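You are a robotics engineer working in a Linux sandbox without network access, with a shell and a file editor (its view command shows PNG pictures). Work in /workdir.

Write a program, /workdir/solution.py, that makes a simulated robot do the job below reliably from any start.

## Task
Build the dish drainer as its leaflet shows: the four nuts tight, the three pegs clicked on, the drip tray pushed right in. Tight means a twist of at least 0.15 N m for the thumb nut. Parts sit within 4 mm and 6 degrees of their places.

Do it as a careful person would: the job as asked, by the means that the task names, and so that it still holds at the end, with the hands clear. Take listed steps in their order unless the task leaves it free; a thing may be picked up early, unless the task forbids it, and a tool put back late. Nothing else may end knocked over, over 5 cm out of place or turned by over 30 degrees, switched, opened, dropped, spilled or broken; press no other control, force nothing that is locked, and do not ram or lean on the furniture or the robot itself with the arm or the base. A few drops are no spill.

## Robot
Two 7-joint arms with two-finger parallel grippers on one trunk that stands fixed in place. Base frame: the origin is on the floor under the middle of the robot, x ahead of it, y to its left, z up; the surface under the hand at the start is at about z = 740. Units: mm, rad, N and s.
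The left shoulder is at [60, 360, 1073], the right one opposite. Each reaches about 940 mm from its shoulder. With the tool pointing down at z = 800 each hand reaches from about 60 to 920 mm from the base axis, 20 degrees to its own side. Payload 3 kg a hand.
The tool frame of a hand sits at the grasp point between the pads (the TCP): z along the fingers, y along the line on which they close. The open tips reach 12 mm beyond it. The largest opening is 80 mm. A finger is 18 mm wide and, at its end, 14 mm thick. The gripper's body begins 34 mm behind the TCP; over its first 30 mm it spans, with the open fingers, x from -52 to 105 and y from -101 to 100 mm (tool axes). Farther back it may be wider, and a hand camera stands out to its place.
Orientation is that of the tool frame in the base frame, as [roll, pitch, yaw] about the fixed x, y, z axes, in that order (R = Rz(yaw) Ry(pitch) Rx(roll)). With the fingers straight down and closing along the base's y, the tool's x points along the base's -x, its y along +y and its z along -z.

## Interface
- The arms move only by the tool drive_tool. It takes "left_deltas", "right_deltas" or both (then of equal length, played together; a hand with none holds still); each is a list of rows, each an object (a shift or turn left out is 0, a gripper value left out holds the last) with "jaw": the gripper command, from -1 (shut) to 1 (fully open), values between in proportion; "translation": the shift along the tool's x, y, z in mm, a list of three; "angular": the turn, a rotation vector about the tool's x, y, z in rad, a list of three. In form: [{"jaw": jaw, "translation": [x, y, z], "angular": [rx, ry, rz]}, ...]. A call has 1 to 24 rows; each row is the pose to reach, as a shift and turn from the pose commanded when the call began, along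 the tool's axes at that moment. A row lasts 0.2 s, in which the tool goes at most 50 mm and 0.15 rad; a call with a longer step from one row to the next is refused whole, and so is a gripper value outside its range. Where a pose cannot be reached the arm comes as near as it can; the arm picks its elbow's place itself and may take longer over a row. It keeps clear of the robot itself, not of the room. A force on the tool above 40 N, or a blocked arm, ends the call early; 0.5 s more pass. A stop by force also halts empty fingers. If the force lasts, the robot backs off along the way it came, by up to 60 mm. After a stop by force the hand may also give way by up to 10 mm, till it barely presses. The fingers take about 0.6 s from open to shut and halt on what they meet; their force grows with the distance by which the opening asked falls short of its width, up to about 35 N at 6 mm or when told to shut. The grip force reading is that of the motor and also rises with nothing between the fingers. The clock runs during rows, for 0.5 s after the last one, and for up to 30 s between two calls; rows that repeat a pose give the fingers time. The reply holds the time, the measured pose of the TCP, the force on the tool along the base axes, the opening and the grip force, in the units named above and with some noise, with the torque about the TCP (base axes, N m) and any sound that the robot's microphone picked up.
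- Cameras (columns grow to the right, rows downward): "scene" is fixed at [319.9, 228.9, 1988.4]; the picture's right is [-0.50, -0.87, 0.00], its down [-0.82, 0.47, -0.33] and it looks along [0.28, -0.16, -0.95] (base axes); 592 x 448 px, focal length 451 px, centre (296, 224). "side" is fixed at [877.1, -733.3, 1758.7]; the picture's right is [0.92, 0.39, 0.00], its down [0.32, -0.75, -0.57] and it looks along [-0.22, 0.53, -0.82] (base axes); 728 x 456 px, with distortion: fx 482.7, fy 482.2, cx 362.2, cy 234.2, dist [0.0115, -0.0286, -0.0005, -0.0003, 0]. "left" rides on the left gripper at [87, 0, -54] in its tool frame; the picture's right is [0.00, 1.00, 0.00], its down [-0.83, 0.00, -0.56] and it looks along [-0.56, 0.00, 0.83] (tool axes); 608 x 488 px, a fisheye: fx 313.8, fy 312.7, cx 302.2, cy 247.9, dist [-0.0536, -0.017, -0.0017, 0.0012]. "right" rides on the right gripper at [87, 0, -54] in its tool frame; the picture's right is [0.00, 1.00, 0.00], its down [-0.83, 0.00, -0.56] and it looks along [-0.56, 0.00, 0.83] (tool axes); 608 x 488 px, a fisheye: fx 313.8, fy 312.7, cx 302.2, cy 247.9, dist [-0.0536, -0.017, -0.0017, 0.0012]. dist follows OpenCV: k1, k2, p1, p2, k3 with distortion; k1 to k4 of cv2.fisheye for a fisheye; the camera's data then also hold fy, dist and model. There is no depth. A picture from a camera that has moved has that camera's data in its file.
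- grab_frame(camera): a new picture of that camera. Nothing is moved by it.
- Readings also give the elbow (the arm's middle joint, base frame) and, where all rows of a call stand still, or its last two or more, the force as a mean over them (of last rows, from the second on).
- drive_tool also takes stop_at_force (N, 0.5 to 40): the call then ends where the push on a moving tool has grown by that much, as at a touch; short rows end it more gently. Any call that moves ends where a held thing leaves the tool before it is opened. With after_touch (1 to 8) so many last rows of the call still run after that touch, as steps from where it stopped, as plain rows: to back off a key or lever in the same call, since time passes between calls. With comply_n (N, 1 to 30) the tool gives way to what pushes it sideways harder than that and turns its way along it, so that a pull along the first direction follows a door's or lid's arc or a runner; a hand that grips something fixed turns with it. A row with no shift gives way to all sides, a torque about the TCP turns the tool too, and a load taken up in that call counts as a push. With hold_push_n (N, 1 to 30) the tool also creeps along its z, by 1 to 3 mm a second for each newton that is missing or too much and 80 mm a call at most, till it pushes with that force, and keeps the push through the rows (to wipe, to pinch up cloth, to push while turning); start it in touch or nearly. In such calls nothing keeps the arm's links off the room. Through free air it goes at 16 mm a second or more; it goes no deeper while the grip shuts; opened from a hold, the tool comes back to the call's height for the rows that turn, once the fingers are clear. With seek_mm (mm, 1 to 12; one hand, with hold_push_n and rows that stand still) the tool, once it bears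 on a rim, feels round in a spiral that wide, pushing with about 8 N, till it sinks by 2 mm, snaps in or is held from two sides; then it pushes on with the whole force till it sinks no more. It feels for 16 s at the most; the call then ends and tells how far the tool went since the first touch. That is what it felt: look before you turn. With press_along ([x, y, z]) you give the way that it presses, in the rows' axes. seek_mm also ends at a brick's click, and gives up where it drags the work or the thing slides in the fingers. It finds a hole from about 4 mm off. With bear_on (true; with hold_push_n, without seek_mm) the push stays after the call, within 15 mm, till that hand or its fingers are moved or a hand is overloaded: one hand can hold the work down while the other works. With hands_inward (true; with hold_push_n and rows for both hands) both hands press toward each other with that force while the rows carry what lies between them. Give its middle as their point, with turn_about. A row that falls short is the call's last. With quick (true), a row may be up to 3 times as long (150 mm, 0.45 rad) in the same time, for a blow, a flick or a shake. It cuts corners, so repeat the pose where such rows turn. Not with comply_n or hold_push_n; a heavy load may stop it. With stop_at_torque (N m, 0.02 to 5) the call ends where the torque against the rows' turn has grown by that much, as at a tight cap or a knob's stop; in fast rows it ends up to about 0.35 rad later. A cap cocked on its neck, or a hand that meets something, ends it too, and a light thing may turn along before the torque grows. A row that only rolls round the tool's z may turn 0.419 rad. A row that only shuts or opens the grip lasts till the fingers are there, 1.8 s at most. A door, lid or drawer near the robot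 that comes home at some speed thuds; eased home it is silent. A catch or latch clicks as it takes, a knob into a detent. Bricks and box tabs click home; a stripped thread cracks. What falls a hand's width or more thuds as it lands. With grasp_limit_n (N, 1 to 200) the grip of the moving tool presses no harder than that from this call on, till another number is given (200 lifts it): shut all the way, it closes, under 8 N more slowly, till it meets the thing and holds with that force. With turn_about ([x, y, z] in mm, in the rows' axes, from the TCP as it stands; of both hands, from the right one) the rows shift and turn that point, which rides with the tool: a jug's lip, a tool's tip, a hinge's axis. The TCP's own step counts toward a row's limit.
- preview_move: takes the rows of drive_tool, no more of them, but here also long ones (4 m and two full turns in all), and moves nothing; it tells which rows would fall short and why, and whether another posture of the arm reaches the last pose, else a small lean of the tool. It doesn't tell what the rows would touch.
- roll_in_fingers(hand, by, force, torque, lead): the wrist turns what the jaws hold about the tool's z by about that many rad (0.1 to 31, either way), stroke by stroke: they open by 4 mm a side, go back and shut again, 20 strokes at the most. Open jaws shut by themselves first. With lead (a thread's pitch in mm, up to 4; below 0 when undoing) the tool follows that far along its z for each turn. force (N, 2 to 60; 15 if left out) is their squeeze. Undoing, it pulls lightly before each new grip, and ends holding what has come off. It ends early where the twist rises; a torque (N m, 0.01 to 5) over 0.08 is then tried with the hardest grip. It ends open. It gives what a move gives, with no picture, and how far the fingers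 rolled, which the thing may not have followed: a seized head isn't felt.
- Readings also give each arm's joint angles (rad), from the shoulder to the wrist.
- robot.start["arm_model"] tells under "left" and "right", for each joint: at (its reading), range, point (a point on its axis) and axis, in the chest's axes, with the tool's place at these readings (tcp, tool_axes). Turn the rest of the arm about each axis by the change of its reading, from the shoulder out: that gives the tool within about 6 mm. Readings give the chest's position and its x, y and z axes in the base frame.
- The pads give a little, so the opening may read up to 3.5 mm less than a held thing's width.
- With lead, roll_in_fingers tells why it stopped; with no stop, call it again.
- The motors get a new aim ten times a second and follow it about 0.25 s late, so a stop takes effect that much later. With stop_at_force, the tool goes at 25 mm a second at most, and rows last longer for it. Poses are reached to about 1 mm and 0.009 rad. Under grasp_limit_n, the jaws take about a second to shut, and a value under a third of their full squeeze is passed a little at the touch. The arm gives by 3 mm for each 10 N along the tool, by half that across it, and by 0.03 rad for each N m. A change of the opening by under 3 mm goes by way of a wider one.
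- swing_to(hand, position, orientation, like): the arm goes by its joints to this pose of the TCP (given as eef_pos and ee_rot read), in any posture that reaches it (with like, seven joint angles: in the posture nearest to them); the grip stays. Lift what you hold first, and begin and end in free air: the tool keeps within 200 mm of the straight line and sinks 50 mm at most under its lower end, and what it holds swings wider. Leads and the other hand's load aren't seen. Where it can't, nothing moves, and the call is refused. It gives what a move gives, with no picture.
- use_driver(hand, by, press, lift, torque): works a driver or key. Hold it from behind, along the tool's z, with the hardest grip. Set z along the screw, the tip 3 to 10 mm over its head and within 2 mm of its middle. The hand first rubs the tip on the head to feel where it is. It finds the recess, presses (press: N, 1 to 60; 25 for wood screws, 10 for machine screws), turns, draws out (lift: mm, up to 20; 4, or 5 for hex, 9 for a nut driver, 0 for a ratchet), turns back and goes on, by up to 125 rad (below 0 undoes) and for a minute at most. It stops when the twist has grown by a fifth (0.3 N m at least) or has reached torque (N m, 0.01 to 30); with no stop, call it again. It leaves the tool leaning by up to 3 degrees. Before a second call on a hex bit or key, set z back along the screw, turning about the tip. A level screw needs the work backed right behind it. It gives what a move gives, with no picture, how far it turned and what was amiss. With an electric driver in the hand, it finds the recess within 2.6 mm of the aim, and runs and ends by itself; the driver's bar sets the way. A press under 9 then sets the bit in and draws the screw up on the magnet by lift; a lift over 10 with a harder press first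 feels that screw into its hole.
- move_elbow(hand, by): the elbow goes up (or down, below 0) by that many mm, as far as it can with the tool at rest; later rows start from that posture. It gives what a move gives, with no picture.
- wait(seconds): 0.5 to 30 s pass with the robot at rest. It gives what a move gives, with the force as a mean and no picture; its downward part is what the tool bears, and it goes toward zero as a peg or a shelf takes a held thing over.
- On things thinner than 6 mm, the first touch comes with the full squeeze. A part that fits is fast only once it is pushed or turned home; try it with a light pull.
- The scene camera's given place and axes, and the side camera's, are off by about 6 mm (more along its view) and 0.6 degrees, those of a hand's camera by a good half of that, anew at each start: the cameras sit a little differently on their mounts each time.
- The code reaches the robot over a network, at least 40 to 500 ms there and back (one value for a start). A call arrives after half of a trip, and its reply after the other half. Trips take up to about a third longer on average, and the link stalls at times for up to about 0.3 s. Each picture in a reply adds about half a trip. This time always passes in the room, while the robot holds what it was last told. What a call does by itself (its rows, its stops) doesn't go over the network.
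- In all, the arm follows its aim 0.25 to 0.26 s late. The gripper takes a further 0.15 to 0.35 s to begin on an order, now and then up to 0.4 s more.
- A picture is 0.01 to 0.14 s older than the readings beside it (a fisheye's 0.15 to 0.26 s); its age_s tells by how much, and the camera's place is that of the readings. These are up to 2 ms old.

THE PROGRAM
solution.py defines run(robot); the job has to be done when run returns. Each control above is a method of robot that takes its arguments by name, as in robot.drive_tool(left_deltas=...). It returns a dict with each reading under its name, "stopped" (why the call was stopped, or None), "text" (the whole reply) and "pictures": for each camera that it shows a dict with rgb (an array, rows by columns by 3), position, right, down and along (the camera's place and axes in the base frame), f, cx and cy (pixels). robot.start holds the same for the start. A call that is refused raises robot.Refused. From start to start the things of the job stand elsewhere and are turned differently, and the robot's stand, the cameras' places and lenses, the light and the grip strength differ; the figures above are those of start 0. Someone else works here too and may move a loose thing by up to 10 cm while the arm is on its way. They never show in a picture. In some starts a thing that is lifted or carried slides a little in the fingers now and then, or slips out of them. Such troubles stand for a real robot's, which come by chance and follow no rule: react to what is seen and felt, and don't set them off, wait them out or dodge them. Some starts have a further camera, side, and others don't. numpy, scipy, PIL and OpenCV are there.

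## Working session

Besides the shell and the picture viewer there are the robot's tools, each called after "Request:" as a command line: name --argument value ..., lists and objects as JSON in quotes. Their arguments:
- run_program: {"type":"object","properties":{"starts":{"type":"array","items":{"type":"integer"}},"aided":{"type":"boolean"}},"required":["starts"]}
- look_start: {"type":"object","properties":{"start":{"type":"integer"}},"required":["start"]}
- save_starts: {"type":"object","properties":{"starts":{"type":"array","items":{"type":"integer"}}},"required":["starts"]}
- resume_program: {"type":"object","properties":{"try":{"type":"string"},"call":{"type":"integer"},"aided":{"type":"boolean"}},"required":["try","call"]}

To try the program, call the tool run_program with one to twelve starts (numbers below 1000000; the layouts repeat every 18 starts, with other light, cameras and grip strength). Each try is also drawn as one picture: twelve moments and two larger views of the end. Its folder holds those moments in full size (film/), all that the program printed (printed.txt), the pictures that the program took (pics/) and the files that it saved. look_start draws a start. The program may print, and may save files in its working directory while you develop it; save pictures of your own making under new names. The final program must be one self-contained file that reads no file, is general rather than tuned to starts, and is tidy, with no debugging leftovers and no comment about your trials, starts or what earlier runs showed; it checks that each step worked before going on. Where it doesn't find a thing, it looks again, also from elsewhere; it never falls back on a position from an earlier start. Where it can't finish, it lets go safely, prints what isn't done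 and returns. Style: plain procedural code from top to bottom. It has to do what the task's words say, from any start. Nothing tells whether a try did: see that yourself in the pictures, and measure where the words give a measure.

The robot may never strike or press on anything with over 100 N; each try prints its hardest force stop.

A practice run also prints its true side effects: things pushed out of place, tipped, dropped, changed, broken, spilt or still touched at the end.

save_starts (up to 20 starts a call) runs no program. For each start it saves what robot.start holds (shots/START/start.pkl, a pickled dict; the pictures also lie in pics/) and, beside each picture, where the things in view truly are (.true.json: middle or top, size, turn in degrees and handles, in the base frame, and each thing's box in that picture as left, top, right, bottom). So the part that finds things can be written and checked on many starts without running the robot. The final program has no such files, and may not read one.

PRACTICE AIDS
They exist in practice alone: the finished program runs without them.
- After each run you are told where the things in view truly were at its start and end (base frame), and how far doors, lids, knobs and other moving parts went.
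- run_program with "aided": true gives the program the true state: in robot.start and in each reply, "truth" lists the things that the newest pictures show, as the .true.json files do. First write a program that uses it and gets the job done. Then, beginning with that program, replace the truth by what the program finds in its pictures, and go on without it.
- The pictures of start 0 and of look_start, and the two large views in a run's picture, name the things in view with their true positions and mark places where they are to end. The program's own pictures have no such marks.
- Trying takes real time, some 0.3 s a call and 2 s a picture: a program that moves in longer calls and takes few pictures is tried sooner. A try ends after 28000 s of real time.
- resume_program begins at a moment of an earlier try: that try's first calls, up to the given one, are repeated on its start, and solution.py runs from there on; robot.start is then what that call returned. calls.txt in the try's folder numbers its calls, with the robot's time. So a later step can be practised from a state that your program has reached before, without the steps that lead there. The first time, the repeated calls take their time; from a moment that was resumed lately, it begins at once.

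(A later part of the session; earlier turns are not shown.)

```bash
cd /workdir; ls; ls src src_v0 tools; wc -l src/*; cat mk.sh
```

```text
mk.sh
pics
runs
shots
solution.py
src
src_v0
start0
tools
view
src:
0_base0.py
a_head.py
b_shapes.py
c_arm.py
c_see.py
d_move.py
e_find.py
fit.py
z_dev.py

src_v0:
0_base0.py
a_head.py
b_shapes.py
c_arm.py
c_see.py
d_move.py
e_find.py
fit.py
z_dev.py

tools:
ba.py
dev.py
geo.py
layouts.pkl
mont.py
mounts.pkl
shape.py
snaps.py
   56 src/0_base0.py
   98 src/a_head.py
   91 src/b_shapes.py
  126 src/c_arm.py
  201 src/c_see.py
  198 src/d_move.py
  289 src/e_find.py
   77 src/fit.py
   42 src/z_dev.py
 1178 total
#!/bin/bash
cat src/[a-y]_*.py src/z_dev.py ${1:-/tmp/m.py} > solution.py; python3 -c "import solution"
```

```bash
cd /workdir; cat src/a_head.py src/b_shapes.py
```

```text
"""Builds the dish drainer in the order of its leaflet: frame, tray, cup, posts, basket, nuts, pegs.

Poses are 4 x 4 matrices in the base frame (mm).  Every part is found by fitting its outline to
the pictures of the hand cameras, and is looked at again before it is gripped, in the fingers, and
in its place.
"""
import cv2
import numpy as np
from scipy.spatial import ConvexHull
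from scipy.spatial.distance import cdist
from scipy.spatial.transform import Rotation

SIDE = {'right': -1, 'left': 1}
STRETCHED_ELBOW = 0.7  # rad; with less bend the arm is at the end of its reach
ARM_FOOT = 110.0  # kept free round the axis of an arm's foot
BOARD = 8.0  # the thickness of the boards on which the parts are laid out
CEILING = 1075.0  # the tool stays below this, clear of anything over the table
CELL = 3.0  # the table's maps have cells of this size
GRID = np.stack(np.meshgrid(np.arange(180, 1080, CELL), np.arange(-750, 750, CELL), indexing='ij'), -1)

S = {}  # what is known in this run: readings, camera corrections, the poses of the things


class Trouble(Exception):
    """A step that could not be done."""


# ---------------------------------------------------------------- geometry

def unit(v):
    return np.asarray(v, float) / np.linalg.norm(v)


def shift(x=0.0, y=0.0, z=0.0):
    T = np.eye(4)
    T[:3, 3] = x, y, z
    return T


def turn(x=0.0, y=0.0, z=0.0):
    """The turn by this rotation vector, in degrees."""
    T = np.eye(4)
    T[:3, :3] = Rotation.from_rotvec([x, y, z], degrees=True).as_matrix()
    return T


def inv(T):
    return np.linalg.inv(T)


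def apply(T, points):
    return np.asarray(points, float) @ T[:3, :3].T + T[:3, 3]


def spot(T):
    return T[:3, 3].copy()


def placed(T, point):
    """The orientation of T at another point."""
    T = T.copy()
    T[:3, 3] = point
    return T


def raised(T, height):
    return shift(z=height) @ T


def rotvec(T):
    return Rotation.from_matrix(T[:3, :3]).as_rotvec()


def heading(T):
    return np.degrees(np.arctan2(T[1, 0] - T[0, 1], T[0, 0] + T[1, 1]))


def lean(T):
    return np.degrees(np.arccos(np.clip(T[2, 2], -1, 1)))


def wrap(angle, period=360):
    return (angle + period / 2) % period - period / 2


def apart(A, B):
    """How far two poses are from each other, in mm and degrees."""
    return np.linalg.norm(spot(A) - spot(B)), np.degrees(np.linalg.norm(rotvec(inv(A) @ B)))


def between(A, B, share):
    return placed(A @ turn(*np.degrees(rotvec(inv(A) @ B)) * share), spot(A) + (spot(B) - spot(A)) * share)


def pointing(yaw, pitch=0.0, roll=0.0):
    """A tool orientation: down, its camera behind it as seen along yaw, its tip pitched forward."""
    return turn(z=yaw) @ turn(y=-pitch) @ turn(x=roll) @ np.diag([-1.0, 1.0, -1.0, 1.0])


# ---------------------------------------------------------------- the parts, as lists of convex pieces
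# The drainer's axes: x toward the cup holder, y from the front (tray handle, pegs) to the back.

def rod(a, b, radius, end_radius=None):
    a, b = np.array(a, float), np.array(b, float)
    sides = 8 if radius < 2.8 else 24
    w = unit(b - a)
    u = unit(np.cross(w, [0, 0, 1] if abs(w[2]) < 0.9 else [0, 1, 0]))
    angle = np.arange(sides)[:, None] * 2 * np.pi / sides
    ring = (np.cos(angle) * u + np.sin(angle) * np.cross(w, u)) * 2 / (1 + np.cos(np.pi / sides))
    return np.vstack([a + radius * ring, b + (end_radius or radius) * ring])


def wire(points, radius):
    return [rod(a, b, radius) for a, b in zip(points, points[1:])]


def lathe(*profile):
    """The convex body through these (radius, height) pairs."""
    return np.vstack([rod((0, 0, z0), (0, 0, z1), r0, r1) for (r0, z0), (r1, z1) in zip(profile, profile[1:])])


def block(x0, x1, y0, y1, z0, z1):
    return np.array([[x, y, z] for x in (x0, x1) for y in (y0, y1) for z in (z0, z1)], float)


def rounded(half_x, half_y, z):
    return np.array([[sx * (half_x - 8 + 8 * np.cos(a)), sy * (half_y - 8 + 8 * np.sin(a)), z]
                     for sx in (-1, 1) for sy in (-1, 1) for a in np.linspace(0, np.pi / 2, 5)])


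def wire_basket(rim):
    pieces = []
    for s in (-1, 1):
        pieces += [rod((-130, s * 85, rim), (130, s * 85, rim), 2.5), rod((s * 140, -75, rim), (s * 140, 75, rim), 2.5)]
        pieces += wire([(-140, s * 40, rim), (-118, s * 40, rim - 28), (118, s * 40, rim - 28), (140, s * 40, rim)], 1.2)
    for x in np.linspace(-118, 118, 15):
        pieces += wire([(x, -85, rim), (x, -81.2, rim - 28), (x, -76, rim - 31), (x, 76, rim - 31),
                        (x, 81.2, rim - 28), (x, 85, rim)], 1.2)
    return pieces


def frame_pieces():
    pieces = [rod((x, y, 0), (x, y, LEG_TOP), 12) for x, y in CORNERS] + wire_basket(FRAME_RIM)
    pieces += wire([(140, -47, FRAME_RIM), (206.5, -47, FRAME_RIM), (206.5, 47, FRAME_RIM), (140, 47, FRAME_RIM)], 2.25)
    for s in (-1, 1):
        pieces += wire([(140, s * 25, FRAME_RIM), (140, s * 25, 14.5), (206.5, s * 25, 14.5), (206.5, s * 25, FRAME_RIM)], 1.8)
        pieces.append(block(s * 122.5, s * 127, -75, 75, 4, 15))
    return pieces + [block(-130, 130, 86.4, 90.8, 4, 15)]


def basket_pieces():
    pieces = [rod((x, y, BASKET_RIM - 3), (x, y, BASKET_RIM + 3), 11.6) for x, y in CORNERS] + wire_basket(BASKET_RIM)
    for x, y in PINS:
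        pieces += [block(x - 7.5, x + 7.5, -112.8, -84, 30.1, TAB_TOP), rod((x, y, TAB_TOP), (x, y, PIN_TOP), 3)]
    return pieces


CORNERS = [(-140, 85), (140, 85), (-140, -85), (140, -85)]
PINS = [(-75, -105.3), (0, -105.3), (75, -105.3)]
LEG_TOP, FRAME_RIM, SOCKET_FLOOR = 72.0, 66.2, 30.0
BASKET_RIM, TAB_TOP, PIN_TOP = 32.4, 34.2, 52.0
SHOULDER, STUD_TOP = 150.0, 167.0

SHAPES = {
    'frame': frame_pieces(),
    'basket': basket_pieces(),
    'tray': [np.vstack([rounded(121, 85, 15), rounded(121, 85, 0)]), block(-25, 25, -116.8, -110.8, 0, 23),
             block(-25, 25, -111, -80, 0, 3)],
    'cup': [np.vstack([rounded(28.1, 42, 99.5), rounded(26, 40, 3.5)])],
    'post': [block(-6, 6, -6, 6, 0, SHOULDER), rod((0, 0, SHOULDER), (0, 0, STUD_TOP), 2.9)],
    'peg': [lathe((10.7, 0), (10.7, 20), (6.7, 30.3)), lathe((6.7, 30.3), (6, 57), (3.4, 61.7))],
    'nut': [lathe((12.8, 0), (12.8, 15.2), (10, 18.8))],
    'holder': [lathe((12, 0), (12, 30))],
}
MIDDLE = {kind: np.array([0, 0, np.vstack(pieces)[:, 2].max() / 2]) for kind, pieces in SHAPES.items()}
NUMBER = {'frame': 1, 'basket': 1, 'tray': 1, 'cup': 1, 'post': 4, 'peg': 3, 'nut': 4}
SYMMETRY = {'frame': 1, 'basket': 1, 'tray': 1, 'cup': 2, 'post': 4, 'peg': 24, 'nut': 24}

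# Where the parts belong, in the frame's axes, and how far above that they first meet what guides them.
BASKET_HEIGHT = SOCKET_FLOOR + SHOULDER - BASKET_RIM + 3
SEATS = {
    'tray': [shift()],
    'cup': [shift(173.3, 0, 16.5)],
    'post': [shift(x, y, SOCKET_FLOOR) for x, y in CORNERS],
    'basket': [shift(z=BASKET_HEIGHT)],
    'nut': [shift(x, y, SOCKET_FLOOR + SHOULDER + 6) for x, y in CORNERS],
    'peg': [shift(x, y, BASKET_HEIGHT + TAB_TOP) for x, y in PINS],
}
ENTRY = {'frame': 40, 'tray': 0, 'cup': 50, 'post': LEG_TOP - SOCKET_FLOOR, 'basket': 17, 'nut': 11, 'peg': PIN_TOP - TAB_TOP}
```

```bash
cd /workdir; cat src/c_arm.py src/c_see.py
```

```text
# ---------------------------------------------------------------- what an arm can reach and what it would touch

def forward(hand, q):
    """The tool poses for these rows of joint angles, with a point and the axis of each joint."""
    arm, start = S['robot'].start['arm_model'][hand], S['robot'].start
    T = shift(*start['chest position'])
    T[:3, :3] = np.transpose(start['chest axes'])
    T = np.tile(T, (len(q), 1, 1))
    points, axes = [], []
    for k, (point, axis) in enumerate(zip(np.array(arm['point']), np.array(arm['axis']))):
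        points.append(T[:, :3, :3] @ point + T[:, :3, 3])
        axes.append(T[:, :3, :3] @ axis)
        step = np.tile(np.eye(4), (len(q), 1, 1))
        step[:, :3, :3] = Rotation.from_rotvec(np.outer(q[:, k] - arm['at'][k], axis)).as_matrix()
        step[:, :3, 3] = point - step[:, :3, :3] @ point
        T = T @ step
    tip = shift(*arm['tcp'])
    tip[:3, :3] = np.transpose(arm['tool_axes'])
    return T @ tip, np.stack(points, 1), np.stack(axes, 1)


def postures(hand, goals):
    """The joint angles, elbow up, for these tool poses, and how much play (rad) the arm has left in each."""
    goals = np.asarray(goals)
    low, high = np.transpose(S['robot'].start['arm_model'][hand]['range'])
    low[3] = STRETCHED_ELBOW
    q = np.tile([0, 0.2, 0, 2.0, 0, 1.0, 0], (len(goals), 1))
    for step in range(20):
        T, points, axes = forward(hand, q)
        error = np.hstack([(goals[:, :3, 3] - T[:, :3, 3]) / 300,
                           Rotation.from_matrix(goals[:, :3, :3] @ T[:, :3, :3].transpose(0, 2, 1)).as_rotvec()])
        if step == 0:
            out = goals[:, :3, 3] - points[:, 0]
            q[:, 0] = np.arctan2(out[:, 1], out[:, 0]) * axes[:, 0, 2]
            q[:, 6] = (error[:, 5] - q[:, 0] * axes[:, 0, 2]) * axes[:, 6, 2]
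            continue
        J = np.concatenate([np.cross(axes, T[:, None, :3, 3] - points) / 300, axes], 2)
        change = (J @ np.linalg.solve(J.transpose(0, 2, 1) @ J + 0.001 * np.eye(6), error[..., None]))[..., 0]
        q += change / np.maximum(1, np.abs(change).max(1, keepdims=True) / 0.35)
    centre = (low[6] + high[6]) / 2
    q[:, 6] = centre + wrap(q[:, 6] - centre, 2 * np.pi)
    swivel = np.abs(np.sin(q[:, 1]) * np.sin(q[:, 2]))
    play = np.minimum(np.minimum(q - low, high - q).min(1), 0.55 - swivel)
    return q, play - 30 * np.linalg.norm(error, axis=1)


def shoulder(hand):
    return forward(hand, np.zeros((1, 7)))[1][0, 0]


def cloud(kind):
    """Points all over a part, in its own axes."""
    if kind not in S['clouds']:
        points = []
        for piece in SHAPES[kind]:
            faces = piece[ConvexHull(piece).simplices]
            steps = np.linspace(0, 1, int(np.linalg.norm(np.ptp(piece, axis=0)) / 5) + 2)[:, None, None, None]
            points.append((faces + steps * (np.roll(faces, 1, axis=1) - faces)).reshape(-1, 3))
        points = np.vstack(points)
        S['clouds'][kind] = points[np.unique(np.round(points / 5), axis=0, return_index=True)[1]]
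    return S['clouds'][kind]


def points_of(things):
    return np.vstack([np.zeros((0, 3))] + [apply(thing['pose'], cloud(thing['kind'])) for thing in things])


def middle(thing):
    return apply(thing['pose'], MIDDLE[thing['kind']])


def on_map(name, points):
    """The values of one of the table's maps under these points."""
    cells = np.clip(np.round((points[..., :2] - GRID[0, 0]) / CELL).astype(int), 0, np.array(GRID.shape[:2]) - 1)
    return S[name][cells[..., 0], cells[..., 1]]


def ground(points):
    return S['table'] + BOARD * (on_map('off_boards', points) < 4)


def hand_boxes(width):
    """The fingers (the first four) and the body of a hand as (x0, x1, y0, y1, z0, z1) in the tool's axes."""
    y = width / 2
    return np.array([(-9, 9, y, y + 15, -7, 12), (-9, 9, -y - 15, -y, -7, 12),
                     (-11, 11, y + 5, y + 25, -34, -7), (-11, 11, -y - 25, -y - 5, -34, -7),
                     (-21, 21, -102, 102, -50, -34), (-32, 32, -102, 102, -100, -50), (-52, -20, -25, 25, -76, -40),
                     (75, 110, -22, 22, -80, -44), (20, 100, -15, 15, -110, -65), (-50, 50, -50, 50, -265, -100)], float)


def gap_to_boxes(points, boxes):
    outside = np.maximum(np.maximum(boxes[:, None, ::2] - points, points - boxes[:, None, 1::2]), 0)
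    return np.sqrt(np.einsum('bpk,bpk->bp', outside, outside).min(initial=1e6))


def trial(hand, poses, width, things, load=None):
    """For each tool pose: the play left to the arm, the least gap that the arm and its load keep to
    these things, the table and its own foot, and how far the hand sticks out of the room known to be free."""
    q, play = postures(hand, poses)
    joints = forward(hand, q)[1]
    points, boxes, home = points_of(things), hand_boxes(width), shoulder(hand)
    body = np.vstack([block(*box) for box in boxes[4:]])
    tips = np.vstack([block(*box) for box in boxes[:2]])
    gap, out = np.zeros(len(q)), np.zeros(len(q))
    for k in np.flatnonzero(play > -0.2):
        T = poses[k]
        own, corners, ends = apply(inv(T), points), apply(T, body), apply(T, tips)
        forearm = joints[k, 5] + np.outer([0, 0.25, 0.5], joints[k, 3] - joints[k, 5])
        gaps = [gap_to_boxes(own[(np.abs(own - [20, 0, -120]) < [140, 140, 180]).all(1)], boxes),
                cdist(forearm, points).min(initial=1e3) - 70, forearm[:, 2].min() - 70 - S['table'],
                (corners[:, 2] - ground(corners)).min(), 3 * (ends[:, 2] - ground(ends)).min(),
                np.linalg.norm((corners - home)[:, :2], axis=1).min() - ARM_FOOT]
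        if load:
            bounds = np.stack([cloud(load['kind']).min(0), cloud(load['kind']).max(0)], 1).ravel()
            gaps.append(gap_to_boxes(apply(load['grip'], own), bounds[None]))
            corners = np.vstack([corners, apply(T @ inv(load['grip']), block(*bounds))])
        gap[k], out[k] = min(gaps), on_map('off_room', corners).max()
    return play, gap, out


def effort(hand, poses, width, things, load=None):
    """For each tool pose, how awkward it is to work there: 0 if easy, infinite if it can't be done."""
    play, gap, out = trial(hand, poses, width, things, load)
    cost = 6 * np.maximum(0.35 - play, 0) + 3 * np.maximum(1 - gap / 20, 0) ** 2 + out / 20
    return np.where((play > 0.05) & (gap > 2), cost, np.inf)

# ---------------------------------------------------------------- cameras

def eye(pic):
    """Where the camera is, and its axes as rows, with the correction found for its mount."""
    fix = S['mount'][pic['hand']]
    return pic['position'] + fix[:3] @ pic['axes'], cv2.Rodrigues(-fix[3:])[0] @ pic['axes']


def lens(pic, q):
    """The pixels of points given in the camera's axes."""
    r = np.hypot(q[..., 0], q[..., 1]) + 1e-9
    theta = np.minimum(np.arctan2(r, q[..., 2]), 1.45)
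    scale = theta * np.polyval([*pic['dist'][::-1], 1], theta * theta) / r
    return np.stack([q[..., 0] * scale * pic['f'] + pic['cx'], q[..., 1] * scale * pic['fy'] + pic['cy']], -1)


def project(pic, points):
    centre, axes = eye(pic)
    return lens(pic, (points - centre) @ axes.T)


def sample(image, pixels):
    flat = np.asarray(pixels, np.float32).reshape(-1, 2)
    grid = np.vstack([flat, np.zeros((1000 - len(flat) % 1000, 2), np.float32)]).reshape(-1, 1000, 2)
    values = cv2.remap(image, grid, None, cv2.INTER_LINEAR)
    return values.reshape(-1, *image.shape[2:])[:len(flat)].reshape(*pixels.shape[:-1], *image.shape[2:])


def outline(pic, pieces, T, gap=3.0):
    """Points along the silhouette of each piece (in the part's axes), their pixels and outward
    normals, the piece that each belongs to, and the mask of all pieces."""
    own = np.vstack(pieces)
    rays = apply(T, own) - eye(pic)[0]
    rays /= np.linalg.norm(rays, axis=1)[:, None]
    starts = np.cumsum([0] + [len(piece) for piece in pieces])
    ahead = np.add.reduceat(rays, starts[:-1])
    ahead /= np.linalg.norm(ahead, axis=1)[:, None]
    across = np.cross(ahead, [0.6, 0.8, 0.001])
    across /= np.linalg.norm(across, axis=1)[:, None]
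    owner = np.repeat(np.arange(len(pieces)), np.diff(starts))
    depth = np.maximum((rays * ahead[owner]).sum(1), 0.02)
    flat = np.stack([(rays * axis[owner]).sum(1) / depth for axis in (across, np.cross(ahead, across))], 1)
    flat = (flat * 1000).astype(np.float32)
    hulls = [cv2.convexHull(flat[a:b], returnPoints=False)[:, 0] + a for a, b in zip(starts, starts[1:])]
    first = np.concatenate(hulls)
    second = np.concatenate([np.append(hull[1:], hull[0]) for hull in hulls])
    length = np.linalg.norm(rays[first] - rays[second], axis=1) * pic['f']
    count = np.maximum(1, np.round(length / gap)).astype(int)
    edge = np.repeat(np.arange(len(first)), count)
    nth = np.arange(len(edge)) - np.repeat(np.cumsum(count) - count, count)
    step = ((own[second] - own[first]) / count[:, None])[edge]
    points = own[first[edge]] + (nth[:, None] + 0.5) * step
    pixels, corners = project(pic, apply(T, points)), project(pic, apply(T, points - step / 2))
    along = (pixels - corners) / (np.linalg.norm(pixels - corners, axis=1)[:, None] + 1e-12)
    piece = owner[first[edge]]
    mask = np.zeros(pic['rgb'].shape[:2], np.uint8)
    for polygon in np.split(np.round(corners * 16).astype(np.int32), np.flatnonzero(np.diff(piece)) + 1):
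        cv2.fillPoly(mask, [polygon], 255, cv2.LINE_8, 4)
    return {'point': points, 'pixel': pixels, 'normal': np.stack([along[:, 1], -along[:, 0]], 1),
            'piece': piece, 'weight': (length / count / gap)[edge]}, mask


def finger_pieces(width):
    pieces = []
    for s in (-1, 1):
        y = width / 2
        pieces += [block(-9, 9, s * y, s * (y + 15), -7, 12.5),
                   np.vstack([block(-9, 9, s * (y + 8), s * (y + 15), -7, -6), block(-11, 11, s * (y + 12), s * (y + 27), -36, -21)])]
    return pieces


def picture(hand):
    """A picture of this hand's camera, with the tool's pose and the part of it that shows the room."""
    return prepared(hand, S['robot'].grab_frame(camera=hand)['pictures'][hand], S['reading'])


def prepared(hand, pic, reading):
    u, _, vt = np.linalg.svd(np.array([pic['right'], pic['down'], pic['along']], float))
    pic = dict(pic, hand=hand, axes=u @ vt, tool=tool(hand, reading), width=reading[hand + '_gripper_width'])
    smooth = cv2.GaussianBlur(pic['rgb'].astype(np.float32), (0, 0), 0.6)
    red, green, blue = cv2.split(smooth)
    light = smooth.max(2)
    level = max(np.percentile(light[60:-110, 100:-100], 80), 30)
    pic['dark'] = 1 - light / level
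    pic['teal'] = ((green + blue) / 2 - red) / level
    pic['blue'] = np.log((blue + 5) / (red + 5))
    pic['any'] = smooth / level
    free = np.zeros(light.shape, np.uint8)
    cv2.circle(free, (round(pic['cx']), round(pic['cy'])), round(0.98 * pic['f']), 255, -1)
    free[outline(pic, finger_pieces(pic['width']) + [block(-20, 20, -102, 102, -45, -33)], pic['tool'], 8)[1] > 0] = 0
    free[round(pic['cy'] + 0.66 * pic['f']):] = 0
    margin = 2 if S['calibrated'] else 16
    pic['free'] = cv2.erode(free, np.ones((2 * margin + 1,) * 2, np.uint8), borderValue=0)
    return pic


def unhidden(pics, subject):
    """The pictures without the places where another thing stands in front of this one."""
    result = []
    for pic in pics:
        camera, hidden = eye(pic)[0], np.zeros_like(pic['free'])
        for thing in S['things']:
            nearer = np.linalg.norm(middle(thing) - camera) < np.linalg.norm(middle(subject) - camera)
            if thing is not subject and nearer and shows(pic, points_of([thing])).any():
                hidden |= outline(pic, SHAPES[thing['kind']], thing['pose'], 8)[1]
        result.append(dict(pic, free=pic['free'] & ~cv2.dilate(hidden, np.ones((5, 5), np.uint8))))
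    return result


def shows(pic, points):
    return sample(pic['free'], project(pic, points)) > 250


# ---------------------------------------------------------------- fitting a part's outline to pictures

COLOUR = {'frame': ('dark', 0.05), 'basket': ('dark', 0.05), 'nut': ('dark', 0.05), 'cup': ('teal', 0.03),
          'peg': ('teal', 0.03), 'tray': ('blue', 0.02), 'post': ('any', 0.05)}
ON_TABLE, LEVEL, ANY_WAY = (0, 1, 5), (0, 1, 2, 5), (0, 1, 2, 3, 4, 5)


def edges(image, pixels, normals, reach):
    """How far along each normal the nearest strong fall of the image lies, and how steep it is."""
    offsets = np.arange(-reach - 1, reach + 1.01, 0.5)
    line = pixels[:, None] + offsets[None, :, None] * normals[:, None]
    side = (normals[:, ::-1] * [-1, 1])[:, None]
    profile = sum(sample(image, line + s * side) for s in (-1, 0, 1)) / 3
    fall = profile[:, :-2] - profile[:, 2:]
    if fall.ndim == 3:
        fall = np.linalg.norm(fall, axis=2)
    inner = fall[:, 1:-1]
    score = inner * (inner >= fall[:, :-2]) * (inner > fall[:, 2:]) * np.exp(-0.8 * (offsets[2:-2] / reach) ** 2)
    best, row = score.argmax(1), np.arange(len(pixels))
    a, b, c = fall[row, best], fall[row, best + 1], fall[row, best + 2]
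    vertex = np.clip(0.25 * (a - c) / np.minimum(a - 2 * b + c, -1e-6), -0.25, 0.25)
    return offsets[best + 2] + vertex, b * (score.max(1) > 0)


def matches(pic, kind, T, reach, pieces=None):
    """The visible outline points of a part, with the edge that each finds in the picture."""
    line, mask = outline(pic, SHAPES[kind], T)
    clear = sample(pic['free'], line['pixel']) > 250
    for gap in (2.0, 3.5):
        clear &= sample(mask, line['pixel'] + gap * line['normal']) < 30
    if pieces is not None:
        clear &= np.isin(line['piece'], pieces)
    line = {key: value[clear] for key, value in line.items()}
    colour, least = COLOUR[kind]
    offset, steep = edges(pic[colour], line['pixel'], line['normal'], reach) if clear.any() else (np.zeros(0),) * 2
    return dict(line, offset=offset, found=steep > least)


def agreement(pics, kind, T):
    """The share of a part's visible outline that the pictures show in that very place."""
    lines = [matches(pic, kind, T, 2.5) for pic in pics]
    good = sum(line['weight'] @ (line['found'] & (np.abs(line['offset']) < 1.3)) for line in lines)
    return good / max(sum(line['weight'].sum() for line in lines), 12)


def fit(pics, kind, T, free=ANY_WAY, reaches=(4, 2.5, 2), pieces=None, mounts=(), stiffness=0.0):
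    """Moves a part along and about the free base axes until its outline lies on the pictures' edges.
    The camera mounts of the hands named are corrected with it."""
    T = T.copy()
    size = 7 + 6 * len(mounts)
    active = list(free) + list(range(6, size))
    moved = np.zeros(size)
    for reach in reaches:
        pivot = apply(T, MIDDLE[kind])
        rows, errors, weights = [], [], []
        for pic in pics:
            line = matches(pic, kind, T, reach, pieces)
            line = {key: value[line['found']] for key, value in line.items()}
            centre, axes = eye(pic)
            world = apply(T, line['point'])
            q = (world - centre) @ axes.T
            slope = np.stack([((lens(pic, q + 0.01 * e) - line['pixel']) * line['normal']).sum(1) * 100 for e in np.eye(3)], 1)
            row = np.zeros((len(q), size))
            row[:, :3], row[:, 3:6], row[:, 6] = slope @ axes, np.cross(world - pivot, slope @ axes), 1
            if pic['hand'] in mounts:
                k = 7 + 6 * mounts.index(pic['hand'])
                row[:, k:k + 3], row[:, k + 3:k + 6] = -slope, -np.cross(q, slope)
            rows.append(row[:, active])
            errors.append(line['offset'])
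            weights.append(line['weight'])
        J, error, weight = np.vstack(rows), np.concatenate(errors), np.concatenate(weights)
        if len(error) < 10:
            break
        damping = np.array([0.01] * 3 + [10] * 3 + [5] + ([0.1] * 3 + [2e4] * 3) * len(mounts))[active]
        spring = stiffness * np.array([1] * 3 + [2500] * 3 + [0] * (size - 6))[active]
        x = np.zeros(len(active))
        for scale in reach * np.array([1, 0.6, 0.4, 0.3, 0.25, 0.25]):
            w = weight / (1 + ((error - J @ x) / scale) ** 2)
            x = np.linalg.solve(J.T @ (w[:, None] * J) + np.diag(damping + spring), J.T @ (w * error) - spring * moved[active])
        step = np.zeros(size)
        step[active] = x
        moved += step
        T = shift(*pivot + step[:3]) @ turn(*np.degrees(step[3:6])) @ shift(*-pivot) @ T
        for k, hand in enumerate(mounts):
            S['mount'][hand] = S['mount'][hand] + step[7 + 6 * k:13 + 6 * k]
    return T
```

```bash
cd /workdir; cat src/d_move.py
```

```text
# ---------------------------------------------------------------- moving the hands

CAMERA = np.array([86.5, 0.0, -53.7])
GAZE = np.array([-0.562, 0.0, 0.827])


def tool(hand, reading=None):
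    reading = reading or S['reading']
    T = shift(*reading[hand + '_eef_pos'])
    T[:3, :3] = Rotation.from_euler('xyz', reading[hand + '_ee_rot']).as_matrix()
    return T


def force(hand):
    return np.array(S['reading'].get(hand + '_mean force') or S['reading'][hand + '_wrist_force'])


def opening(hand):
    return S['reading'][hand + '_gripper_width']


def others(*excepted):
    return [thing for thing in S['things'] if not any(thing is other for other in excepted)]


def aim(hand):
    """The pose last commanded, unless the arm has ended up elsewhere."""
    far, angle = apart(S['aim'][hand], tool(hand))
    return S['aim'][hand] if far < 1.8 and angle < 0.8 else tool(hand)


def call(name, **arguments):
    """Runs one of the robot's controls and keeps track of what the hands hold.  Tells why it stopped, or None."""
    try:
        S['reading'] = getattr(S['robot'], name)(**arguments)
    except S['robot'].Refused as refusal:
        raise Trouble('a move was refused: %s' % refusal)
    stopped, load = S['reading']['stopped'], S['load']
    if load:
        load['pose'] = tool(S['hand']) @ inv(load['grip'])
        if 'left the tool' in (stopped or ''):
            S['load'], load['lost'] = None, True
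            raise Trouble('the %s slipped out of the fingers' % load['kind'])
    return stopped


def drive(hand, poses, width=None, **options):
    """One call of drive_tool through these poses.  Tells why it stopped, or None."""
    start = aim(hand)
    rows, last = [], np.zeros(3)
    for T in poses:
        angular = rotvec(inv(start) @ T)
        if angular @ last < 0 and np.linalg.norm(last) > 2:
            angular -= 2 * np.pi * unit(angular)
        rows.append({'translation': spot(inv(start) @ T).tolist(), 'angular': angular.tolist()})
        last = angular
    if width is not None:
        rows = [dict(row, jaw=float(np.clip(width / 40 - 1, -1, 1))) for row in rows]
    stopped = call('drive_tool', **{hand + '_deltas': rows}, **options)
    S['aim'][hand] = tool(hand) if stopped or 'hold_push_n' in options or 'comply_n' in options else poses[-1]
    return stopped


def follow(hand, poses, width=None, **options):
    """Drives through any number of poses.  Tells why it stopped, or None."""
    for k in range(0, len(poses), 24):
        stopped = drive(hand, poses[k:k + 24], width, **options)
        if stopped:
            return stopped
    return None


def move(hand, *goals, stride=45.0, swing=8.0, width=None, rest=0, **options):
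    """Goes in straight lines through the goals.  Tells why it stopped, or None."""
    poses = [T for a, b in zip((aim(hand),) + goals, goals) for T in resampled([a, b], stride, swing, True)]
    return follow(hand, poses + [goals[-1]] * rest, width, **options)


def route(hand, goal):
    """Tool poses that lead round by the joints to the goal, well over everything in between."""
    start, load = aim(hand), S['load']
    q = np.array([S['reading'][hand + '_joint angles'], postures(hand, [goal])[0][0]])
    count = int(max(apart(start, goal)[0] / 25, np.abs(q[1] - q[0]).max() / 0.12)) + 4
    share = np.linspace(0, 1, count + 1)
    poses = forward(hand, q[0] + np.outer(share, q[1] - q[0]))[0]
    poses = [between(start @ inv(poses[0]) @ T, goal @ inv(poses[-1]) @ T, s) for T, s in zip(poses, share)]
    home = shoulder(hand)[:2]
    radius = np.interp(share, [0, 1], [np.linalg.norm(spot(T)[:2] - home) for T in (start, goal)])
    track = np.array([home + r * unit(spot(T)[:2] - home) for T, r in zip(poses, radius)])
    inward = np.array([unit([520, 0] - point) for point in track])
    height = np.interp(share, [0, 1], [start[2, 3], goal[2, 3]])
    scene = max(opening(hand), 40), others(load), load
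    _, gap, out = trial(hand, [start, goal], *scene)
    wanted, allowed = min(25, *gap) - 2, out.max() + 5
    hang = max(12, start[2, 3] - points_of([load])[:, 2].min()) if load else 12
    safe = S['table'] + 135 + hang if apart(start, goal)[0] > 60 else 0
    best = (np.inf, None)
    for top in sorted(np.arange(height.min(), max(CEILING, height.min()) + 1, 25), key=lambda z: (z < safe, abs(z - safe))):
        for pull in (0, 70):
            path = [placed(T, [*xy, max(z, top)]) for T, xy, z in zip(poses, track + pull * inward, height)]
            path = resampled([start] + path + [goal], 15, 8)
            play, gap, out = trial(hand, path, *scene)
            fault = max(wanted - gap.min(), 0) + 300 * max(0.03 - play[2:-2].min(initial=1), 0)
            if fault == 0 and out.max() <= allowed:
                return path
            if fault < max(wanted - 2, 5):
                best = min(best, (fault + max(out.max() - allowed, 0) / 5, path), key=lambda item: item[0])
    if best[1] is None:
        raise Trouble('there is no free way for the %s hand' % hand)
    return best[1]


def resampled(path, stride, swing, gentle=False):
    """A path as even steps of at most this shift and turn; if gentle, with shorter ones at its ends."""
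    length = np.cumsum([0] + [max(np.divide(apart(a, b), (stride, swing))) + 1e-6 for a, b in zip(path, path[1:])])
    count = int(length[-1]) + 1
    speed = np.array([0.25, 0.6] + [1.0] * (count - 1) + [0.6, 0.25]) if gentle and count > 1 else np.ones(count)
    where = np.interp(np.cumsum(speed) / speed.sum() * length[-1], length, np.arange(len(path)))
    index = np.minimum(where.astype(int), len(path) - 2)
    return [between(path[k], path[k + 1], at - k) for k, at in zip(index, where)]


def travel(hand, goal, width=None):
    """Brings the hand, with what it holds, through free air to the goal; the other one makes room first."""
    if S['hand'] != hand:
        park()
        S['hand'] = hand
    pace = (25, 4.5) if S['load'] and S['load']['kind'] in ('frame', 'basket', 'tray') else (45, 8)
    stopped = follow(hand, resampled([aim(hand)] + route(hand, goal), *pace, True) + [goal], width)
    elbow = forward(hand, postures(hand, [tool(hand)])[0])[1][0, 3]
    if elbow[2] - S['reading'][hand + '_elbow'][2] > 30:
        call('move_elbow', hand=hand, by=float(elbow[2] - S['reading'][hand + '_elbow'][2]))
    if apart(tool(hand), goal)[0] > 8 or apart(tool(hand), goal)[1] > 4:
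        raise Trouble('the %s hand did not get to its place (%s)' % (hand, stopped))


def park():
    travel(S['hand'], placed(pointing(0), [370, SIDE[S['hand']] * 420, 1040]))


def settle(hand, goal, point=(0, 0, 0), within=0.6, tries=4):
    """Corrects the arm until this point of the tool is where the goal puts it."""
    for attempt in range(tries):
        now = tool(hand)
        miss = apply(goal, point) - apply(now, point)
        if apart(now, goal)[1] > 0.8 and attempt < 2:
            target = goal @ inv(now) @ aim(hand)
        elif np.linalg.norm(miss * [1, 1, 0.5]) > within:
            target = shift(*miss * (0.7 if np.linalg.norm(miss) < 1.5 else 1)) @ aim(hand)
        else:
            return
        move(hand, target, stride=10, swing=3, rest=2)


def grip(hand, width, **options):
    drive(hand, [aim(hand)] * 3, width, **options)
    return opening(hand)


def looking(target, distance, yaw, pitch=0.0):
    """The tool pose from which its camera has the target in the middle of the picture."""
    T = pointing(yaw, pitch)
    return placed(T, np.asarray(target, float) - apply(T, CAMERA + distance * GAZE))


def in_sight(camera, target, things):
    """Whether none of these things is near the line from the camera to the target."""
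    points = points_of(things) - target
    along = np.clip(points @ unit(camera - target), 25, np.linalg.norm(camera - target))
    return np.linalg.norm(points - np.outer(along, unit(camera - target)), axis=1).min(initial=99) > 14


def hand_for(point):
    return S['hand'] if S['load'] else 'left' if point[1] > 170 else 'right'


def views(target, distance, subject=None, pitches=(0, 0), hand=None):
    """Pictures of a point, each from a free place on another side of it."""
    hand, load, pics = hand or hand_for(target), S['load'], []
    options = np.array([(distance * far, yaw, tilt) for far in (1, 1.35, 1.8) for yaw in range(0, 360, 20)
                        for tilt in (-25, -12, 0, 12, 25, 38)])
    poses = np.array([looking(target, *option) for option in options])
    q, play = postures(hand, poses)
    usable = np.flatnonzero((play > 0.1) & (poses[:, 2, 3] > S['floor']) & (poses[:, 2, 3] < CEILING))
    base = 4 * np.maximum(0.3 - play, 0) + 1.5 * options[:, 0] / distance
    _, gap, out = trial(hand, poses[usable], 80, others(load), load)
    base[usable] += out / 20 + [2.5 * (not in_sight(apply(T, CAMERA), target, others(load, subject))) for T in poses[usable]]
    usable = usable[gap > 20]
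    if not len(usable):
        raise Trouble('the %s hand finds no place to look from' % hand)
    for pitch in pitches:
        cost = base + 0.2 * np.abs(q - S['reading'][hand + '_joint angles']).sum(1) + np.abs(options[:, 2] - pitch) / 25
        for pic in pics:
            cost += 3 * np.maximum(poses[:, :2, 1] @ pic['tool'][:2, 1], 0) ** 2
        travel(hand, poses[usable[cost[usable].argmin()]], None if load else 80)
        pics.append(picture(hand))
    return pics
```

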